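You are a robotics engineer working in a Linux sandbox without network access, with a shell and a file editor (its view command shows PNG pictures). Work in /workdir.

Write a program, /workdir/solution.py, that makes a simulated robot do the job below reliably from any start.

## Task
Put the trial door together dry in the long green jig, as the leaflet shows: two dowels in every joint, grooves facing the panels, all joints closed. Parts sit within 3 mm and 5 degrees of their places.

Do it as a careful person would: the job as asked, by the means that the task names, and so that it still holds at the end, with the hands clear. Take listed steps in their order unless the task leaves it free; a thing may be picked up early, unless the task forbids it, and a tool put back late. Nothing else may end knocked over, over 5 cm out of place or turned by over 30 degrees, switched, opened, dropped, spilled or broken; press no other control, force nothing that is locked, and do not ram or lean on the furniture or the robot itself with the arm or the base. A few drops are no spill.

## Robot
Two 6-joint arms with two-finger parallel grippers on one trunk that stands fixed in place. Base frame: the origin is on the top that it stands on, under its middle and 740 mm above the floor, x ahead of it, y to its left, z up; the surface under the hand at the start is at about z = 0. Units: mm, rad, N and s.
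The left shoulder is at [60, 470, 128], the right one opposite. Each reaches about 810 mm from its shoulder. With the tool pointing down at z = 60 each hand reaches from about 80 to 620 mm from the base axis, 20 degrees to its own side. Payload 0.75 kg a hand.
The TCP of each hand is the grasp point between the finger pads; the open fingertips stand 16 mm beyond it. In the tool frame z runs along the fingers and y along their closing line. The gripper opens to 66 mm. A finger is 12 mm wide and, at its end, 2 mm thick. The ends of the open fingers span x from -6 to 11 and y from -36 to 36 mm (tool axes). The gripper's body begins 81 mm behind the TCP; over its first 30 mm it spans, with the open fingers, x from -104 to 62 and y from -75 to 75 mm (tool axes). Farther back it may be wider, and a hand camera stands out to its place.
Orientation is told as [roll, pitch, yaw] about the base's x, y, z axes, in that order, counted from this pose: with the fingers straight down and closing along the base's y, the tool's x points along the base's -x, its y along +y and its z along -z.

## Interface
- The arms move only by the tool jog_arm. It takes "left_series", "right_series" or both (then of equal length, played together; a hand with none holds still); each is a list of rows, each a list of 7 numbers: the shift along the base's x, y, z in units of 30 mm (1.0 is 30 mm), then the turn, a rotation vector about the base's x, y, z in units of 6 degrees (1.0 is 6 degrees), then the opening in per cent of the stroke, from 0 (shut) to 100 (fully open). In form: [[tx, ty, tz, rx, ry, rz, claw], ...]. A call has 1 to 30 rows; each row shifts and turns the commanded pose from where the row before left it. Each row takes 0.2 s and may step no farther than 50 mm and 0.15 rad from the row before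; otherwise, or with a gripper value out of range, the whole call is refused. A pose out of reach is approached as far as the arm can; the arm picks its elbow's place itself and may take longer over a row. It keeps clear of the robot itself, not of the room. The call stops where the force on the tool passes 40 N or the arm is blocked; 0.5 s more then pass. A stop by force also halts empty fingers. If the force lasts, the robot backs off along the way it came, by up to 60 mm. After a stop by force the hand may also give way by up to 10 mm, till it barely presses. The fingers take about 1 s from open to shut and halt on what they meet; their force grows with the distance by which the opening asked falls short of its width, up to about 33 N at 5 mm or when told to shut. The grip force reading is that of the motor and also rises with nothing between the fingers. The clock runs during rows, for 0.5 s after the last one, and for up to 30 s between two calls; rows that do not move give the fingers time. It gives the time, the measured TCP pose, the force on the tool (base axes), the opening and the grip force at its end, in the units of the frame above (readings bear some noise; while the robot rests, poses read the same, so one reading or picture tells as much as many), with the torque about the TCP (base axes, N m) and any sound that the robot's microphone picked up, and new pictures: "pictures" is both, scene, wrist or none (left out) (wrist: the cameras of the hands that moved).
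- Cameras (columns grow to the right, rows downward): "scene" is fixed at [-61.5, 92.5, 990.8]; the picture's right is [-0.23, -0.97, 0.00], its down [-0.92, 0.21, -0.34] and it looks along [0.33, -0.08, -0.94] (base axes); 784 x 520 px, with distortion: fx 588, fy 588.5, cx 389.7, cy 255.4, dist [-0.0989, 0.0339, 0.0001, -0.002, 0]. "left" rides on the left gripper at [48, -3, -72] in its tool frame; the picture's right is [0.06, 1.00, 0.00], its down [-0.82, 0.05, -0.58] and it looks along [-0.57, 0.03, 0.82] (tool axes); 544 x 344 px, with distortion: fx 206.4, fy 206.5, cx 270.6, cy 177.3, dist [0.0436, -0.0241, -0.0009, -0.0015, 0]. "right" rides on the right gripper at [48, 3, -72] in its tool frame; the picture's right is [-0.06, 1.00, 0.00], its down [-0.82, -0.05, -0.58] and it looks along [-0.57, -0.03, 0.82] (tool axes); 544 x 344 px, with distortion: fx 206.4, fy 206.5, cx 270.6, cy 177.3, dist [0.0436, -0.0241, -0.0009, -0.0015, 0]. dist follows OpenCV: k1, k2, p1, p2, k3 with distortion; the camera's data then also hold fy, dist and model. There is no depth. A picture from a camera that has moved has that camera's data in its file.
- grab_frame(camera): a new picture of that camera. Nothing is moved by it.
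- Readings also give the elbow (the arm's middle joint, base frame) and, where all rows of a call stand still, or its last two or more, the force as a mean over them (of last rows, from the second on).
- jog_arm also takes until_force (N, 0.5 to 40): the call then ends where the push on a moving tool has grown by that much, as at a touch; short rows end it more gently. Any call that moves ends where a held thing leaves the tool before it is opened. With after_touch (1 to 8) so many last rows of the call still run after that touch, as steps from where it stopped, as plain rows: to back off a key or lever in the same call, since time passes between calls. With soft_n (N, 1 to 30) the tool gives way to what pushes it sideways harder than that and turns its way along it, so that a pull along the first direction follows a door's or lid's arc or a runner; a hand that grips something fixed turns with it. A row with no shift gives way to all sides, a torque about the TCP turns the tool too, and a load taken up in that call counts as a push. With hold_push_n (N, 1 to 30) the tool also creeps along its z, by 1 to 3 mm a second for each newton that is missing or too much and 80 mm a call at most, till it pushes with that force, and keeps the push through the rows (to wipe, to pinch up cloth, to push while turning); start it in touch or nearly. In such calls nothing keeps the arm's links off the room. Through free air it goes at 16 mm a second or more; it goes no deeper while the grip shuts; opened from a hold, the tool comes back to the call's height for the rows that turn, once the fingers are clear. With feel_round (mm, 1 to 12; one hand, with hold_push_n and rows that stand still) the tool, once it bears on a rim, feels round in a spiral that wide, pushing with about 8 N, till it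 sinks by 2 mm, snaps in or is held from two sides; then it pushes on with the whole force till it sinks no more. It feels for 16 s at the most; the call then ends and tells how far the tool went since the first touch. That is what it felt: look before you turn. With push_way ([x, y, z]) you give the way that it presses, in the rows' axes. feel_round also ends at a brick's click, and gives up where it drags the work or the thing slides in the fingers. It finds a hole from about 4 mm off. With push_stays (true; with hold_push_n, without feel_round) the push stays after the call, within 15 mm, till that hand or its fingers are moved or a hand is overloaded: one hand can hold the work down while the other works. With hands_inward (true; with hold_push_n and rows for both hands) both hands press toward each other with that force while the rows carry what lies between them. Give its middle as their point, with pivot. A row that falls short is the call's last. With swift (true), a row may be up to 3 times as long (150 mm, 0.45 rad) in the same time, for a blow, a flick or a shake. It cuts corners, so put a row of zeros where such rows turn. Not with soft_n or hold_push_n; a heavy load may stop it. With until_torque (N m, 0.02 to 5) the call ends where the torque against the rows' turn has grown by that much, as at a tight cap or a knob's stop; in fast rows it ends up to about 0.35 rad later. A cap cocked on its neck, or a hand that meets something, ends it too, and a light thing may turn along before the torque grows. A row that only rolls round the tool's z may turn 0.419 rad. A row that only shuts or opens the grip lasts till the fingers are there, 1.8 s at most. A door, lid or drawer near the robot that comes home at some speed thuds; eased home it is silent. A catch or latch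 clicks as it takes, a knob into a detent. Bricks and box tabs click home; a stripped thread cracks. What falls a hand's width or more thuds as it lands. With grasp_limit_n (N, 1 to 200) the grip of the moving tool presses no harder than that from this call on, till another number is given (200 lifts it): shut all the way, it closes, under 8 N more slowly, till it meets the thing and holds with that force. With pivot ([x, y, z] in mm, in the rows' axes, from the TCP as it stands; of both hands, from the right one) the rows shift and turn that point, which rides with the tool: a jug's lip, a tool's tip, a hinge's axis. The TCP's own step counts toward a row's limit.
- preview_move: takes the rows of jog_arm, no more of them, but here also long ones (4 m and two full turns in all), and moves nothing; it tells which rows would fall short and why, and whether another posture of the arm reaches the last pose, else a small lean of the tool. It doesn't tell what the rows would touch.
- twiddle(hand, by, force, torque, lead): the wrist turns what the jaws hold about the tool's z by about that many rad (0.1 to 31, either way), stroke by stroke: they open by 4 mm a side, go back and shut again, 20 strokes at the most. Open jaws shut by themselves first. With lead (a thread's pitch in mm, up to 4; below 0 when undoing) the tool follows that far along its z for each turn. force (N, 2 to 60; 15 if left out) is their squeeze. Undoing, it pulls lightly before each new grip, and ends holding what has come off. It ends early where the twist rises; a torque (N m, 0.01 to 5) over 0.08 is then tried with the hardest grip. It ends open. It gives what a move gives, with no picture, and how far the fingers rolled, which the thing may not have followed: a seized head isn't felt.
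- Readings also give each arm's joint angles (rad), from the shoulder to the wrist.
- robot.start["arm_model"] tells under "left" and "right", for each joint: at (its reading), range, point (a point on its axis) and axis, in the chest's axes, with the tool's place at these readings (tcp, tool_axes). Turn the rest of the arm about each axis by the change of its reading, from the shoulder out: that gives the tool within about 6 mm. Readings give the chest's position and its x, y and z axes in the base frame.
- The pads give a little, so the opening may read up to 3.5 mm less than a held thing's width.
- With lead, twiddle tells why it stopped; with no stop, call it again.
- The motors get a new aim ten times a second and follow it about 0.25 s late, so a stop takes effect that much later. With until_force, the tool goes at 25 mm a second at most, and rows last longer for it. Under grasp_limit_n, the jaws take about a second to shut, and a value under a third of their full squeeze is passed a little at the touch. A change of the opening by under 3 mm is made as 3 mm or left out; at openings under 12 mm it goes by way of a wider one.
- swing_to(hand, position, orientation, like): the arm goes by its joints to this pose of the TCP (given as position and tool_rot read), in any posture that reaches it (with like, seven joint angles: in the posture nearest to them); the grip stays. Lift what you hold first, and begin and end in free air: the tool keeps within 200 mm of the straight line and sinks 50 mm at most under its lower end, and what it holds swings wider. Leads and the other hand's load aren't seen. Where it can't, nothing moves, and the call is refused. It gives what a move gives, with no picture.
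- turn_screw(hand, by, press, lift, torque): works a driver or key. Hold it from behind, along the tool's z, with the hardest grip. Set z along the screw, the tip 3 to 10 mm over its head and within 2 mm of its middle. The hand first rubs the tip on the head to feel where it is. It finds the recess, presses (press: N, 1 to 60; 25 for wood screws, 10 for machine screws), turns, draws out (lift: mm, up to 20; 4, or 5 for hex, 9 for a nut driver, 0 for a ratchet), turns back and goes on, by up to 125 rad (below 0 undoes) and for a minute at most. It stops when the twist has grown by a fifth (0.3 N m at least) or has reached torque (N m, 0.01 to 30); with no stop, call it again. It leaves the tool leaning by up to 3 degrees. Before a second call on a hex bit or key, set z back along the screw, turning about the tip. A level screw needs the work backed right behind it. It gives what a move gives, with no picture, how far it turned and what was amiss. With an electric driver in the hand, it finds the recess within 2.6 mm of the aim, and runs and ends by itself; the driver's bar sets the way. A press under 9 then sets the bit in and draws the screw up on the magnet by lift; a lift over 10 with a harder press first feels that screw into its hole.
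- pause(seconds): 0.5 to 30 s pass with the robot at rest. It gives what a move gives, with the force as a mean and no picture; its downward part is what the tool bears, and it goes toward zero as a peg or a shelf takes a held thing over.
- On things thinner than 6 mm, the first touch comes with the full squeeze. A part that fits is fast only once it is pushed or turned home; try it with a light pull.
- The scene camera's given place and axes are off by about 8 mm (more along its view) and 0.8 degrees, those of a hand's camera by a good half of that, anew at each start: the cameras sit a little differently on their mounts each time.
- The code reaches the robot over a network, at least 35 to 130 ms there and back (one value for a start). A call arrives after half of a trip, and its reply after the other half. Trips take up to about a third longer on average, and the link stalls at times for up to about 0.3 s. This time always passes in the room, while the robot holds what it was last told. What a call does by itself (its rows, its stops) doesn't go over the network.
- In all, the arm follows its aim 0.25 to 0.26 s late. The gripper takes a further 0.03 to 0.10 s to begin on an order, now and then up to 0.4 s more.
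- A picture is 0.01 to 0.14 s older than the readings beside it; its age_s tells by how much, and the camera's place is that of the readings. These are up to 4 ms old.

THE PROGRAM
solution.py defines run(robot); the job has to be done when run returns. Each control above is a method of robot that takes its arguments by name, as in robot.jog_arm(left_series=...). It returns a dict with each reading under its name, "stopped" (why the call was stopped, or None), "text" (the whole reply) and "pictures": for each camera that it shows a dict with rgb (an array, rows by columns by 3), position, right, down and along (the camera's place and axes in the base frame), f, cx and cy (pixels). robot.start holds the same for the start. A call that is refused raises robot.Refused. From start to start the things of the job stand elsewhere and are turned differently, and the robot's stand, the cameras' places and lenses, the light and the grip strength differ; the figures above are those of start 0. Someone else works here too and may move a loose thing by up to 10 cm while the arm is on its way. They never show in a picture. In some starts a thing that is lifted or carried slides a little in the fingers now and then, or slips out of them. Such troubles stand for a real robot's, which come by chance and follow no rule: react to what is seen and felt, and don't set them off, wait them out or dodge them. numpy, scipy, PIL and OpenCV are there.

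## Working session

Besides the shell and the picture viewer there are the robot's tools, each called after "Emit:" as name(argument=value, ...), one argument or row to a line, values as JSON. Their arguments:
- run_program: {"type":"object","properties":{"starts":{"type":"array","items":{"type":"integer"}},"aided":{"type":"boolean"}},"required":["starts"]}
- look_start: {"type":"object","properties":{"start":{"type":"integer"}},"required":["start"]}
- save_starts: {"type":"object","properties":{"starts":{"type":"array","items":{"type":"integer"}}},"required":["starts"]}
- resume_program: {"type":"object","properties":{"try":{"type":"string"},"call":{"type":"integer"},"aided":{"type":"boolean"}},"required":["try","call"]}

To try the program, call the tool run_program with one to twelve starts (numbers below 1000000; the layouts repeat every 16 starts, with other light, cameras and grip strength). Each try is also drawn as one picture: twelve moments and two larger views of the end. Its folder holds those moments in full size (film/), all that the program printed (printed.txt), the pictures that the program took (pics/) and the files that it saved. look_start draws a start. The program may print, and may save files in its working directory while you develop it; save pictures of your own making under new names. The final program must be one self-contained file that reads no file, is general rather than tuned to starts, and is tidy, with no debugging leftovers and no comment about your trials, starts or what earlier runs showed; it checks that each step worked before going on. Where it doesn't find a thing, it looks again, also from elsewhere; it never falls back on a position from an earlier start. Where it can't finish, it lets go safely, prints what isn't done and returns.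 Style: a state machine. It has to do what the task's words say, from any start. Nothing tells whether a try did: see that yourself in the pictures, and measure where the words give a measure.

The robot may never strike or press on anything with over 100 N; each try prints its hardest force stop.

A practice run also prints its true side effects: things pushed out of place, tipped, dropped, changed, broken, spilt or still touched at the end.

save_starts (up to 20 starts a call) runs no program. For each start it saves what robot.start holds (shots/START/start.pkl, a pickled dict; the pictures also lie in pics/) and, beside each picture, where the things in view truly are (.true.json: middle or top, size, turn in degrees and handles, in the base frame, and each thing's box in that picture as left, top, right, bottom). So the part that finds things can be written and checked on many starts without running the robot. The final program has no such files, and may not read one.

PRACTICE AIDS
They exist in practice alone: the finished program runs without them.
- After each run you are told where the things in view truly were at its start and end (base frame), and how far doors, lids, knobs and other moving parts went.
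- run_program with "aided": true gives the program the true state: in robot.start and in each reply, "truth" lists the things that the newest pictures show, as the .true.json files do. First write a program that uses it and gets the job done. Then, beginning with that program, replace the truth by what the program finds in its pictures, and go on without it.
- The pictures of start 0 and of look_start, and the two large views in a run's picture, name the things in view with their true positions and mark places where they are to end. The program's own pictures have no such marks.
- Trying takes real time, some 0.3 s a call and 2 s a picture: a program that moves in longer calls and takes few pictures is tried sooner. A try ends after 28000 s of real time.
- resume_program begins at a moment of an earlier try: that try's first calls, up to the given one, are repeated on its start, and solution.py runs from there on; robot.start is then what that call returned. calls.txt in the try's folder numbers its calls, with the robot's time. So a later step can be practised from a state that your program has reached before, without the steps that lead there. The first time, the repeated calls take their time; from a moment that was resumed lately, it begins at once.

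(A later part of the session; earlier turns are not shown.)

Emit:
resume_program(
  try="037_start27",
  call=1010,
)

```text
start 27: the program ran to its end; ended at 2330 s after 48 calls; force stops 0; side effects: door stile is still touched; picture: runs/058_start27/film.png
truly, at the start (base frame, mm): 
truly, at the end (base frame, mm): white door stile middle [320.0, 51.0, 33.0], turned -90.0 degrees; white door stile middle [320.0, 48.0, 272.0], turned -90.0 degrees; white end rail middle [320.0, 203.0, 144.0], turned -90.0 degrees; white middle rail middle [320.0, 51.0, 144.0], turned 90.0 degrees; white end rail middle [320.0, -100.0, 144.0], turned 90.0 degrees; green door panel middle [320.0, 127.0, 144.0], turned 90.0 degrees; green door panel middle [320.0, -24.0, 144.0], turned -90.0 degrees; fluted dowel middle [320.0, 193.0, 230.0], turned -78.0 degrees; fluted dowel middle [320.0, 213.0, 231.0], turned -70.0 degrees; fluted dowel middle [320.0, -109.0, 231.0], turned -93.0 degrees; fluted dowel middle [320.0, -89.0, 230.0], turned -91.0 degrees; leaflet middle [605.0, 77.0, 133.0], turned -79.0 degrees
```

```bash
cd /workdir && ls && ls dev src && wc -l src/*.py && cat dev/e_view.py && cat dev/dbg.py
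```

```text
dev
pics
runs
shots
solution.py
src
start0
dev:
dbg.py
dow.py
dumpstock.py
e1.py
e2.py
e3.py
e4.py
e_side.py
e_top.py
e_view.py
ed.py
endz.py
entry.py
entry2.py
f1.py
f2.py
givefit.py
go.py
go2.py
go3.py
go4.py
go5.py
go6.py
grips.py
hd.py
inhand.py
jt.py
kin0.py
lead.py
leadfit.py
lean.py
leans.py
leans2.py
lg
lib0.py
low.py
lq
lr
mk.py
mkstock.py
model0.py
mont.py
moves.py
ov.py
palm.py
par
par2
pc.py
pf.py
plot.py
pr.py
rd.py
rec.py
rel.py
seen.py
sh.py
sid.py
splay.py
spot.py
t_cal.py
t_find.py
t_jig.py
t_plan.py
t_size.py
t_stock.py
t_survey.py
t_tip.py
tip.py
tipz.py
top.py
tp
util.py
views.py
vis0.py
x0.py
x1.py
x2.py
x2lib.py
x3.py
x4.py
x5.py
x9.py
ylean.py
z.py
zz.py

src:
a_core.py
b_shapes.py
c_vision.py
d_find.py
e_motion.py
f_job.py
   163 src/a_core.py
   162 src/b_shapes.py
   382 src/c_vision.py
   120 src/d_find.py
   295 src/e_motion.py
   890 src/f_job.py
  2012 total
@recorded
def run(robot):
    job=resume(robot); rig=job.rig; w=job.world
    if 'time_s' in robot.start: rig.take(robot.start)
    def until(test):
        while not test():
            job.visits[job.state]+=1
            job.state=getattr(job,job.state)()
    until(lambda: job.state=='carry')
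    self=job
    poses = [self.tool_for(self.hover(APPROACH)), self.tool_for(self.seat())]
    self.make_way(self.hand, poses); rig.travel(self.hand, poses[0]); rig.relax(self.hand)
    target=apply(self.hover(0),140*Y)
    self.watch('left',target,poses); self.look_at_load(2)
    self.nudge(self.poised,0*Z,np.array([1,1,1.5,.01,.02,.01])); self.look_at_load()
    space=Space(rig,'left',other_poses=poses,opening=66.)
    for distance,swing,slant,dip in ((180,45,48,34),(180,57,48,34),(180,64,48,34),(150,57,48,34),(150,70,48,34),(180,57,36,34),(180,70,36,21),(180,70,48,34),(180,80,48,34),(180,90,48,34)):
        heading=swing-90
        sight,axes=pointing(heading,slant)[:,2]*distance,pointing(heading,slant-dip)
        T=pose(target-sight-axes@w.mount['left'].value[:3,3],axes); room=space.room(T,5)
        if room>10:
            rig.travel('left',T); rig.picture('left'); rig.picture('right'); save(job); 
        log('VIEW',distance,swing,slant,dip,round(room))
import sys,pickle,glob,time
import os
if os.path.exists("/workdir/pics/a.png"): os.remove("/workdir/pics/a.png")
exec(''.join(open(f).read() for f in sorted(glob.glob('/workdir/src/[a-z]_*.py'))))
np.set_printoptions(precision=2,suppress=True,linewidth=200)
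def toolof(d,h): return pose(d[h+'_position'],Rotation.from_euler('xyz',d[h+'_tool_rot']).as_matrix()@TOOL_DOWN)
def picof(d,c):
    return Picture(c,d['pictures'][c],d)
def worldof(d):
    return World(picof(d,'scene').told,{h:inv(toolof(d,h))@picof(d,h).told for h in SIDE},{h:read_posture(d,h) for h in SIDE})
def sheet(ims,c,name='/workdir/pics/a.png'):
    H=max(i.shape[0] for i in ims);W=max(i.shape[1] for i in ims)
    ims=[cv2.copyMakeBorder(i,0,H-i.shape[0],0,W-i.shape[1],0) for i in ims]
    while len(ims)%c: ims.append(ims[0]*0)
    cv2.imwrite(name,np.vstack([np.hstack(ims[i:i+c]) for i in range(0,len(ims),c)])[:,:,::-1])
def overlay(w,p,sc=2,bodies=None):
    im=p.rgb.copy(); im[~p.free]=im[~p.free]//2+np.uint8([0,0,60])
    im=cv2.resize(im,None,fx=sc,fy=sc,interpolation=cv2.INTER_CUBIC)
    for b in bodies or w.bodies:
        P=w.outline(p,b)[0]; q=np.round((p.pixels(apply(w.view(p,b)[0],P))+.5)*sc-.5).astype(int); [cv2.circle(im,(int(a),int(b)),int(sc//3),(255,0,255),-1) for a,b in q]
    return im
def loadrec(run):
    R=pickle.load(open(f'/workdir/runs/{run}/rec.pkl','rb')); out=[]; last=None
    for n,k,r in R:
        if 'time_s' in r: last=r
        d=dict(last); d.update(call=n,args=k,text=r['text'],pictures={c:dict(p,rgb=cv2.imdecode(p['rgb'],1)) for c,p in r['pictures'].items()}); out.append(d)
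    return out
def extra(t): return [l for l in t.split('\n') if not l.startswith(('left_','right_','chest','time_s')) and 'joints allow' not in l]
import io,zlib
def fmt(T): return '%s %s'%(np.round(T[:3,3],1),np.round(Rotation.from_matrix(T[:3,:3]).as_euler('xyz',degrees=True),2))
def fd(d): return np.round(np.r_[d[:3],d[3:]/DEG],2)
def unpack(run,name):
    return pickle.loads(b''.join(open(f,'rb').read() for f in sorted(glob.glob(f'/workdir/runs/{run}/{name}.*'))))
class Run:
    """A recorded try: r[call] is the reply, r.pic(call) the picture, r.state(call) the last checkpoint up to that call."""
    def __init__(s,name):
        s.R=unpack(name,'rec'); s.base,s.ck=unpack(name,'ck')
    def __getitem__(s,n):
        i=n-s.base; c,k,r=s.R[i]; last=next(x[2] for x in s.R[i::-1] if 'time_s' in x[2])
        return dict(last,call=c,args=k,text=r['text'],pictures={c:dict(p,rgb=cv2.imdecode(p['rgb'],1)) for c,p in r['pictures'].items()})
    def pics(s,a=0,b=10**6): return [i+s.base for i,x in enumerate(s.R) if x[0]=='grab_frame' and a<=i+s.base<=b]
    def pic(s,n,w=None):
        d=s[n]; p=picof(d,list(d['pictures'])[0]); return w.mask(p) if w else p
    def state(s,n):
        class U(pickle.Unpickler):
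            def persistent_load(s,k): return None if k=='ROBOT' else globals().get(k,Job)
        return U(io.BytesIO(zlib.decompress(s.ck[max([k for k in s.ck if k<=n] or [min(s.ck)])]))).load()
def crop(im,c,half,sc=1):
    c=(np.array(c)*sc).astype(int); h=(np.array(half)*sc).astype(int)
    im=cv2.copyMakeBorder(im,h[1],h[1],h[0],h[0],0); c=np.clip(c,0,np.array(im.shape[1::-1])-2*h)
    return im[c[1]:c[1]+2*h[1],c[0]:c[0]+2*h[0]]
def label(im,t):
    im=np.ascontiguousarray(im); cv2.putText(im,str(t),(3,14),0,.5,(0,255,255),1); return im
note=lambda a,b:b
wider=lambda a,b,c:c
Body.share=1.0
```

```bash
cd /workdir && sed -n 1,420p src/f_job.py
```

```text
# ----------------------------------------------------------------------------------- the job

HOME = {"left": pose((350, 460, 300), pointing(-45)), "right": pose((340, -540, 300), pointing(60))}
SLIDE_HEIGHT = {STILE: 27.0, MUNTIN: 27.0, PANEL: 36.0}  # at which a part passes over the dowels to its neighbour
APPROACH = 13.0  # the gap up to which a part is carried before it is aimed by sight
ENGAGED = 3.3  # how far aside from its seat a part may be with the panel still in the groove
LEEWAYS = {LOWER_RAIL: (0.8, 0.8, 1.5), DOWEL: (0.4, 0.4, 1.5), STILE: (0.5, 0.5, 1.5), MUNTIN: (0.5, 0.5, 1.5),
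           PANEL: (0.9, 1.5, 3), UPPER_RAIL: (0.4, 0.4, 1.5)}  # within which a part is aimed before it is lowered

# How far a part is likely to shift and turn, in its own axes: in the fingers between two looks, and off its seat.
HELD_PLAY = np.array([0.003, 0.12, 0.2, 0.003, 1e-4, 1e-4])
RACKED_PLAY = (0.2, 0.2, 0.3, 0.005, 0.005, 1e-4)
SEATED_PLAY = {LOWER_RAIL: (0.2, 0.5, 0.05, 1e-4, 1e-4, 3e-4), DOWEL: (0.1, 0.1, 0.5, 0.01, 0.01, 1e-4),
               STILE: (0.15, 0.15, 0.25, 0.005, 0.008, 0.004), MUNTIN: (0.15, 0.15, 0.25, 0.005, 0.008, 0.004),
               PANEL: (0.3, 1, 0.4, 0.003, 0.008, 0.003), UPPER_RAIL: (1.2, 0.6, 0.8, 0.004, 0.008, 0.004)}

# The state that mends it when a state goes wrong, and how often a state is entered for one piece at the most.
REMEDIES = {"take_stock": "survey", "choose": "search", "reach": "search", "grasp": "let_go", "hoist": "carry",
            "slide": "back_off", "zip": "back_off", "poise": "back_off", "lower": "lift", "push": "lift",
            "press": "revisit", "check": "regrip", "regrip": "let_go"}
ENDINGS = {"give_up": "withdraw", "withdraw": "retire", "retire": "report"}
PATIENCE = {"zip": 12, "back_off": 12, "poise": 30, "lower": 30, "lift": 30, "check": 14}

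# Where the left hand looks round from, counted from the jig's middle, with heading and tilt.  The right mirrors it.
OUTLOOKS = (((-40, 170, 260), 0, 0), ((60, 290, 290), -90, 0), ((-10, 170, 270), 50, 0), ((-80, 130, 140), 0, 20),
            ((-30, 150, 120), -70, 0), ((0, 170, 200), -90, 30), ((110, 190, 260), -20, 0))


class Tipped(Trouble):
    """The door leans on the side of the jig's slot."""


class Piece:
    """A place in the door: what goes there, on which piece it sits and where, and which hand puts it there."""

    def __init__(self, name, shape, hand, support, seat, sideways=0):
        self.name, self.shape, self.hand, self.support, self.seat = name, shape, hand, support, seat
        self.sideways = sideways  # it is slid in from its own +y (1) or -y (-1), so that groove and panel meet
        self.body = self.grip = None
        self.entry = {LOWER_RAIL: JIG_TOP - JIG_FLOOR, PANEL: GROOVE_DEEP, UPPER_RAIL: DOWEL_LONG - UPRIGHT_BORE,
                      DOWEL: support and support.shape.size[2] - seat[2, 3]}.get(shape, DOWEL_LONG - RAIL_BORE)

    def dowel_in(self, *shapes):
        return self.shape is DOWEL and self.support.shape in shapes


def next_aim(misses, spread):
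    """The offset from its seat at which a part is likeliest to enter, after it has not at these."""
    offsets = np.mgrid[-16:17, -16:17, -8:9].reshape(3, -1).T * np.divide(spread, 4)
    odds = (1 + norm(offsets / spread, axis=1) ** 2 / 3) ** -2.5
    for miss in misses:
        odds *= 1 - 0.85 * np.exp(-norm(offsets - miss, axis=1) ** 2 / 1.5)
    return offsets[odds.argmax()]


def steepest(hand, point):
    """The steepest pose, with the fingers closing through the door, in which a hand's fingertips reach a point."""
    poses = [pose(point, pointing(-90 * SIDE[hand], tilt)) @ pose(-FINGERTIP) for tilt in range(0, 69, 3)]
    return next((T for T in poses if inverse(hand, T)[2] > 50 * DEG), poses[-1])


def leaflet(jig, offset):
    """The pieces in the leaflet's order.  Where that is free, it suits a jig that stands so far to the left."""
    rail = Piece("bottom rail", LOWER_RAIL, "left", jig, pose(JIG_FLOOR * Z))
    groove = RAIL_HIGH - GROOVE_DEEP
    filling = [Piece("right stile", STILE, "left", rail, pose((0, JOINTS[2], RAIL_HIGH))),
               Piece("right panel", PANEL, "right", rail, pose((0, JOINTS[2] / 2, groove))),
               Piece("muntin", MUNTIN, "left", rail, pose((0, JOINTS[1], RAIL_HIGH))),
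               Piece("left panel", PANEL, "right", rail, pose((0, JOINTS[0] / 2, groove))),
               Piece("left stile", STILE, "left", rail, pose((0, JOINTS[0], RAIL_HIGH)) @ HALF_TURN)]
    lower, upper = [], []
    for upright in filling[::-2]:
        for y in sorted(upright.seat[1, 3] + HOLES, key=lambda y: abs(offset + y)):
            bore, hand = pose((0, y, RAIL_HIGH)), "left" if offset + y > 0 else "right"
            lower.append(Piece("dowel under the " + upright.name, DOWEL, hand, rail, raised(bore, -RAIL_BORE)))
            upper.append(Piece("dowel in the " + upright.name, DOWEL, hand, upright,
                               inv(upright.seat) @ raised(bore, UPRIGHT_LONG - UPRIGHT_BORE)))
    top = Piece("top rail", UPPER_RAIL, "right", rail, pose((RAIL_HIGH + UPRIGHT_LONG) * Z))
    way = -1 if offset > 25 else 1
    for piece in filling[::way][1:]:
        piece.sideways = way * round(piece.seat[1, 1])
    return [rail, *lower, *filling[::way], *upper, top]


class Job:
    """The state machine.  Each state is a method that returns the name of the next one."""

    def __init__(self, robot):
        self.rig = Rig(robot)
        self.world = self.rig.world
        self.state, self.trouble, self.visits = "survey", None, Counter()
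        self.todo, self.done, self.misses, self.pictures = [], [], [], []
        self.watched, self.hoisted = {}, dict(HOME)
        self.jig = self.rack = self.piece = self.part = self.source = self.hand = None

    def run(self):
        while self.state:
            self.visits[self.state] += 1
            if self.visits[self.state] > PATIENCE.get(self.state, 7):
                self.state = "give_up"
            if self.state != 'take_stock': save(self, '%s %s t=%.0f' % (self.state, self.piece and self.piece.name, self.rig.reply['time_s']))
            try:
                self.state = getattr(self, self.state)()
            except (Trouble, self.rig.robot.Refused) as trouble:
                log('TROUBLE', self.state, trouble)
                self.state, self.trouble = ENDINGS.get(self.state) or self.remedy(trouble), str(trouble)

    def remedy(self, trouble):
        if self.holding() and not self.pinched():
            return "let_go"
        return "straighten" if isinstance(trouble, Tipped) else REMEDIES.get(self.state, self.state)

    # -- looking

    def outlooks(self, hand):
        """The poses to look round from; each time that they are used again they differ."""
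        middle, side = self.world.place(self.jig)[:3, 3] * (1, 1, 0), SIDE[hand]
        again = (0, 1, -1)[(self.visits["survey"] + self.visits["search"] - 1) % 3]
        return [pose(middle + np.multiply(place, (1, side, 1)) + 15 * again * X, pointing((heading + 10 * again) * side, tilt))
                for place, heading, tilt in OUTLOOKS]

    def look(self, cameras, seated=()):
        """Takes pictures, and fits the jig, the rack and these seated bodies to them."""
        pictures = [self.rig.picture(camera) for camera in cameras]
        for body in (self.jig, self.rack):
            body.share = agreement(self.world, pictures, body)
        for body in seated:
            self.refit(pictures, body)
        log('  look', np.round([b.share for b in (self.jig, self.rack, *seated)], 2))
        if seated and abs(self.lean()) > 16:
            raise Tipped("the door has tipped in the jig")
        return pictures

    def refit(self, pictures, body):
        """Fits a seated body, which may have been pushed a little."""
        spread, steady = np.divide(SEATED_PLAY[body.shape], 4), body.shape in (LOWER_RAIL, DOWEL)
        if body is not self.part and not steady:
            spread *= (1, 1, 0, 1, 1, 0.3) if body.shape is PANEL else (1, 0, 0, 0.1, 1, 0.1)
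        body.share = track(self.world, pictures, body, spread, steady=steady)

    def watch(self, hand, target, other_poses, swings=(45, 33, 57, 22, 70, 12)):
        """Puts a hand's camera where it sees a point from the front, out of the other arm's way."""
        world, side = self.world, SIDE[hand]
        space = Space(self.rig, hand, other_poses=[world.tool(OTHER[hand]), *other_poses], opening=66.0)
        last, there = self.watched.get((hand, swings), (np.inf, None))
        if norm(target - last) < 30 and span(world.tool(hand), there) < 15 and space.room(there) > 10:
            return
        views = product((180, 210, 250, 300, 360), swings, (72, 60, 82, 48), (12, 21, 34))
        for distance, swing, slant, dip in sorted(views, key=lambda v: abs(np.subtract(v, (0, 45, 72, 0))) @ (1, 2, 2, 3)):
            heading = (swing - 90) * side
            sight, axes = pointing(heading, slant)[:, 2] * distance, pointing(heading, slant - dip)
            T = pose(target - sight - axes @ world.mount[hand].value[:3, 3], axes)
            if space.room(T, 5) > 20 and world.cast(target - sight, sight[None])[0][0] > 1 - 45 / distance:
                log('  watch', hand, distance, swing, slant, dip)
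                self.rig.arms[hand].opening, self.watched[hand, swings] = 66.0, (target, T)
                return self.rig.travel(hand, T)
        raise Trouble("there is no place to watch from")

    def make_way(self, hand, poses):
        """Sends the other arm home if it is in the way of these poses."""
        other = OTHER[hand]
        if Space(self.rig, other, floor=0.0, ignore=self.world.bodies, other_poses=poses).room(self.world.tool(other)) < 15:
            self.rig.travel(other, HOME[other])

    # -- the piece in hand

    def seat(self, piece=None):
        piece = piece or self.piece
        return self.world.place(piece.support.body) @ piece.seat

    def ajar(self, aside, height, angle):
        """The part's pose so far aside from its seat and over it, with its top leaning away from its neighbour."""
        side = self.piece.sideways
        return self.seat() @ pose((0, side * aside, height)) @ turn(-angle * side * X, self.lip())

    def mouth(self):
        """The seat that the part is aimed at.  An upright's top is kept free; the top rail goes with the door's lean."""
        if self.piece.shape is not UPPER_RAIL:
            return self.ajar(0, 0.5, 1.5 * DEG) if self.piece.shape in UPRIGHTS else self.seat()
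        leans = [apply(self.world.place(p.body) - self.seat(p), UPRIGHT_LONG * Z) for p in self.done if p.shape in UPRIGHTS]
        return pose(np.median(leans, 0) * (1, 1, 0)) @ self.seat()

    def hover(self, gap):
        """The part's pose at a gap from where it first meets the door."""
        if self.piece.sideways:
            return self.ajar(gap + 4, SLIDE_HEIGHT[self.piece.shape] + 2, 3.5 * DEG)
        return self.ajar(0, self.piece.entry + gap, 0)

    def poised(self):
        """The pose from which the shoulder alone lowers the part to where it is likeliest to enter the door."""
        piece, way = self.piece, self.rig.effects(self.hand, self.in_tool())[:, 1]
        gap = np.clip(self.height() - piece.entry, 4, 5.5)
        sunk, half = 3.5 if piece.dowel_in(LOWER_RAIL) else 0.5, piece.shape.size[1] / 2
        guided = piece.sideways and piece.shape is not PANEL
        x, y, ends = next_aim(self.misses, (0.6, 1.3, 0.1) if guided else (1, 1, half / 250))
        aim = shifted(self.mouth(), np.array([x, y, piece.entry - sunk, 0, 0, ends / half]))
        aim = shifted(aim, way / way[2] * (gap + sunk))
        play = np.array([0, 2, 0, DEG, 0, 0]) * (piece.shape is PANEL)  # a panel is left as the groove holds it
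        return shifted(aim, np.clip(difference(self.world.place(self.part), aim), -play, play))

    def lip(self):
        """The point of the part that first meets the door."""
        return -self.piece.sideways * self.piece.shape.size[1] / 2 * Y

    def in_tool(self, point=(0, 0, 0)):
        return apply(self.part.place.value, point)

    def pinch(self):
        """The point of the part that lies between the fingers."""
        return apply(inv(self.world.place(self.part)) @ self.world.tool(self.hand), FINGERTIP - 7 * Z) * (0, 1, 1)

    def neighbours(self):
        """The seated bodies round the present piece's place, from the bottom up."""
        piece = self.piece
        return [p.body for p in self.done if p is not piece and (p.shape, piece.shape) != (DOWEL, DOWEL)
                and abs((inv(self.seat()) @ self.seat(p))[1, 3]) < (p.shape.size[1] + piece.shape.size[1]) / 2 + 20]

    def miss(self, goal, point=(0, 0, 0)):
        """By how much a point of the part, and its axes, are off a pose, in the jig's axes."""
        off = difference(self.world.place(self.part) @ pose(point), goal @ pose(point))
        return (off.reshape(2, 3) @ self.world.place(self.jig)[:3, :3]).ravel()

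    def height(self):
        return self.miss(self.seat())[2]

    def aside(self, height=0.0):
        """How far the part's leading edge, at a height on it, is short of its place at its neighbour."""
        return self.piece.sideways * apply(inv(self.seat()) @ self.world.place(self.part), height * Z)[1]

    def plumb(self):
        """The part's pose if it stood as high as it does in a door that is plumb."""
        support = self.piece.support
        return raised(self.seat(support) @ self.piece.seat if support.support else self.seat(), self.height())

    def standing(self):
        """The pieces that stand on the bottom rail, but for the dowels."""
        return [p for p in (*self.done, self.piece)
                if p.shape not in (LOWER_RAIL, DOWEL) and p.body and p.body.bearer not in SIDE]

    def lean(self):
        """How far the door's top has been seen off the jig's middle."""
        tops = [apply(self.world.place(p.body), p.shape.size[2] * Z) for p in self.standing() if p.body.share > 0.6]
        return max((apply(inv(self.world.place(self.jig)), top)[0] for top in tops), key=abs, default=0.0)

    def assume_seated(self, tilt=0.0):
        """Takes the finished pieces to be on their seats, in a door that is tilted by so much."""
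        for piece in self.done:
            place = piece.seat @ turn(tilt * (piece.shape is LOWER_RAIL) * Y)
            self.world.put(piece.body, piece.support.body, place, SEATED_PLAY[piece.shape])

    def holding(self):
        return self.part is not None and self.part.bearer == self.hand

    def pinched(self):
        return abs(self.rig.width(self.hand) - self.piece.shape.size[0] + 1) < 2.2

    def tool_for(self, place):
        return place @ inv(self.part.place.value)

    def look_at_door(self):
        """Fits the seated part and its neighbours, from both hands."""
        self.look([OTHER[self.hand], self.hand], [*self.neighbours(), self.part])
        log('  look door', round(self.part.share, 2)); save(self)

    def look_at_load(self, slack=1.0, alone=False):
        """Fits the held part, which may have slid in the fingers."""
        if not self.pinched():
            raise Trouble("the part has left the hand")
        pictures = self.look([self.hand]) if alone else self.look([OTHER[self.hand], self.hand], self.neighbours())
        steady = self.piece.shape is DOWEL and not self.misses  # it is too light to slide by itself
        self.part.share = track(self.world, pictures, self.part, HELD_PLAY * (0.5 if steady else slack), self.pinch(), steady)
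        log('  look load', round(self.part.share, 2)); save(self)
        if self.piece.shape is UPPER_RAIL: log('  tops', [apply(self.world.place(p.body) - self.seat(p), UPRIGHT_LONG * Z) for p in self.done if p.shape in (STILE, MUNTIN)])

    def nudge(self, goal, point, limits):
        """Moves the part unseen till it should be within limits of a pose.  Tells whether it has stuck."""
        stalls = 0
        for attempt in range(8):
            if stalls == 2 or (np.abs(self.miss(goal(), point)) < np.multiply(limits, 1 + 0.06 * attempt)).all():
                break
            before = self.world.place(self.part)
            self.rig.nudge(self.hand, self.tool_for(goal()), self.in_tool(point), limits)
            stalls = stalls + 1 if norm(self.miss(before, point) / limits) < 0.15 else 0
            log('   nudge', fd(self.miss(goal(), point)))
        return stalls == 2

    def settle(self, goal, point, leeway):
        """Moves the part till it is seen near a pose, which is reckoned anew after each look."""
        _, long, high = self.piece.shape.size
        limits = np.r_[leeway, np.minimum((min(3 / long, 2.5 / high), 2.5 / high, 1.1 / long), 0.025)]
        for attempt in range(5):
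            stuck = self.nudge(goal, point, limits)
            self.look_at_load()
            log('  align', fd(self.miss(goal(), point)))
            if (np.abs(self.miss(goal(), point)) < limits * (1.2 + 0.15 * attempt)).all():
                return
            if stuck and attempt:
                break
        if norm(self.miss(goal(), point)[:2]) > 2.5:
            raise Trouble("the part cannot be brought into line")

    def close_on(self, place):
        """Grips the part, taking it to be at this place."""
        rig, world, hand = self.rig, self.world, self.hand
        rig.bring(hand, place @ self.piece.grip, FINGERTIP, (0.8, 0.8, 1))
        rig.jaws(hand, 0.0)
        log('  width', rig.width(hand), rig.reply[hand + '_gripper_force'])
        if not self.pinched():
            raise Trouble("the fingers did not close on the part")
        held, pinch = inv(world.tool(hand)) @ world.place(self.part), self.pinch()
        held = turn(np.cross(held[:3, 0], Y * np.sign(held[1, 0])), apply(held, pinch)) @ held
        held[1, 3] -= apply(held, pinch)[1]
        doubt = 0.9 if self.piece.shape is DOWEL else 0.4
        world.put(self.part, hand, held, (0.3, doubt, doubt, 0.01, 0.01, 0.008), pinch)

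    def grip_top(self):
        """Closes the fingers on the seated part's top, where it would be if the part stood plumb."""
        self.attend()
        top, place = self.piece.shape.size[2] * Z, self.plumb()
        axes, lean = self.overhead(self.hand)[:3, :3], self.miss(place, top)[0]
        self.piece.grip = inv(place) @ pose(apply(place, top - 12 * Z), axes) @ pose(-FINGERTIP)
        self.rig.jaws(self.hand, min(self.piece.shape.size[0] + 20 + 2 * abs(lean), 66))
        self.rig.go(self.hand, raised(place @ self.piece.grip, 20), step=10)
        self.close_on(place)

    def choose_grip(self, hand, sources):
        """One of the part's poses, and a pose of the tool in its axes that suits it there and at its seat."""
        shape, side = self.piece.shape, SIDE[hand]
        places = self.hover(APPROACH), *(self.ajar(0, up, 0) for up in (9 * (shape in UPRIGHTS), SLIDE_HEIGHT.get(shape, 0)))
        space = Space(self.rig, hand, 5.0, [self.part], [HOME[OTHER[hand]]], shape.size[0] + 16)
        facing = HALF_TURN if self.seat()[0, 0] < 0 else np.eye(4)
        depths = {DOWEL: (11,), LOWER_RAIL: (13,), UPPER_RAIL: (20, 16, 12)}.get(shape, (28, 24, 20, 16, 12))
        offsets = [y for y in (0, 5, -5, 9, 15, 30, 40, 46) if abs(y) < max(shape.size[1] / 2 - 11, 1)]
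        best, least = (None, None), np.inf
        for depth, offset, tilt in product(depths, offsets, range(0, 63, 3)):
            cost = tilt + abs(offset) - depth
            grip = facing @ pose((0, offset * side, shape.size[2] - depth), pointing(-90 * side, tilt)) @ pose(-FINGERTIP)
            if cost >= least or (shape.distance(apply(grip, HAND_BALLS[:, :3])) < HAND_BALLS[:, 3] + 3).any():
                continue
            bend = min(inverse(hand, place @ grip)[2] for place in places) / DEG
            cost += 4 * max((50 if self.piece.sideways else 46) - bend, 0)
            later = min(space.room(place @ grip, 7) for place in places)
            for source in sources:
                room = min(later, *(space.room(raised(source @ grip, up), 4) for up in (0, 25, 50)))
                if room > -1 and cost + 7 * max(5 - room, 0) < least:
                    best, least = (source, grip), cost + 7 * max(5 - room, 0)
                    log('  grip', hand, depth, offset, tilt, round(room, 1), round(inverse(hand, places[0] @ grip)[2] / DEG))
        return best

    # -- states

    def survey(self):
        """Finds the jig and the rack, and learns the arms' errors while the hands look round."""
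        rig, world = self.rig, self.world
        for hand in SIDE:
            if world.tool(hand)[2, 3] < 280:
                rig.play({hand: [raised(rig.arms[hand].aim, up) for up in (20, 40, 60)]})
            rig.swing(hand, inverse(hand, HOME[hand]))
        pictures, world.bodies = [rig.picture(camera) for camera in ("scene", *SIDE)], []
        for shape, doubt in ((JIG, 5), (RACK, 30)):
            if not find_standing(world, pictures[:self.visits["survey"]], [shape], 1, (10, doubt, 3, 0.003, 0.003, 0.05)):
                raise Trouble("the jig or the dowel rack is not seen")
        self.jig, self.rack = fixed = list(world.bodies)
        for body in fixed:
            if world.place(body)[0, 0] < 0:
                world.turn_about(body)
        place, self.rack.shape = world.place(self.jig), FULL_RACK
        world.put(self.rack, self.jig, inv(place) @ world.place(self.rack), (2, 10, 2, 0.003, 0.003, 0.01))
        world.put(self.jig, None, raised(place, -place[2, 3]), (18, 18, 2, 0.003, 0.003, 0.02))
        for outlooks in zip(*map(self.outlooks, SIDE)):
            rig.follow({hand: rig.line(hand, [outlook]) for hand, outlook in zip(SIDE, outlooks)})
            pictures += [rig.picture(hand) for hand in SIDE]
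        for views in (pictures[3::2], pictures[4::2]):
            world.see_fingers(views[0])
            score = calibrate(world, [world.mask(view) for view in views], fixed)
            log('calibrated', round(score, 2))
            if score < 0.55:
                raise Trouble("a hand's camera does not find the jig")
        eye = world.scene.value[:3, 3]
        sights = [unit(T[:3, 3] - eye) for T in (place, world.place(self.jig))]
        world.scene.value = turn(np.cross(*sights), eye) @ world.scene.value
        world.fade(world.scene, 0.0, np.diag(np.square([8, 8, 14, 0.012, 0.012, 0.012])))
        self.pictures = [world.mask(picture) for picture in pictures if picture.told[2, 3] > 300]

        def shift_rack(count):  # the row of dowels also fits a place or two along
            self.rack.place.value = self.rack.place.value @ pose(count * RACK_PITCH * Y)
            return agreement(world, self.pictures[1:], self.rack, need=np.inf)

        note('rack', world.best_of(shift_rack, range(-2, 3)))
        note('scene', calibrate(world, pictures[:1], fixed))
        rig.take(rig.reply)
        return "take_stock"

    def take_stock(self):
        """Finds the parts, and tells the rails apart by their bores and the uprights by their grooves."""
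        rig, world, pictures = self.rig, self.world, self.pictures
        rails = find_standing(world, pictures, [UPPER_RAIL, LOWER_RAIL], 2)
        uprights = find_standing(world, pictures, [ANY_UPRIGHT], 3)
        panels = find_standing(world, pictures, [PANEL], 2)
        if len(rails + uprights + panels) < 7:
            raise Trouble("not all parts are seen")
        floor = RAIL_HIGH - GROOVE_DEEP
        bores = [min(shade(world, pictures, rail, [(0, y + d, floor) for d in HOLES], 8 * Y) for y in JOINTS)
                 for rail in rails]
        rails[int(np.argmin(bores))].shape = LOWER_RAIL
        rig.take(rig.reply)
        top = np.mean([apply(world.place(body), UPRIGHT_LONG * Z) for body in uprights], 0)
        for place, heading, tilt in (((0, -45, 50), 60, 0), ((0, 10, 50), -90, 25)):
            rig.travel("left", pose(top + place, pointing(heading, tilt)))
            pictures.append(rig.picture("left"))
            world.observe(pictures[-1], self.jig)
        world.bodies = [body for body in world.bodies if body not in uprights]
        uprights = find_standing(world, pictures, [ANY_UPRIGHT], 3)
        if len(uprights) < 3:
            raise Trouble("not all uprights are seen")
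        ends = np.array([[shade(world, pictures, body, [(0, y, UPRIGHT_LONG - z) for z in range(10, 100, 10)], 4.5 * X)
                          for y in (WIDE / 2, -WIDE / 2)] for body in uprights])
        log('bores', np.round(bores, 2), 'ends', np.round(ends, 2).tolist())
        for body, (ahead, behind) in zip(uprights, ends):
```

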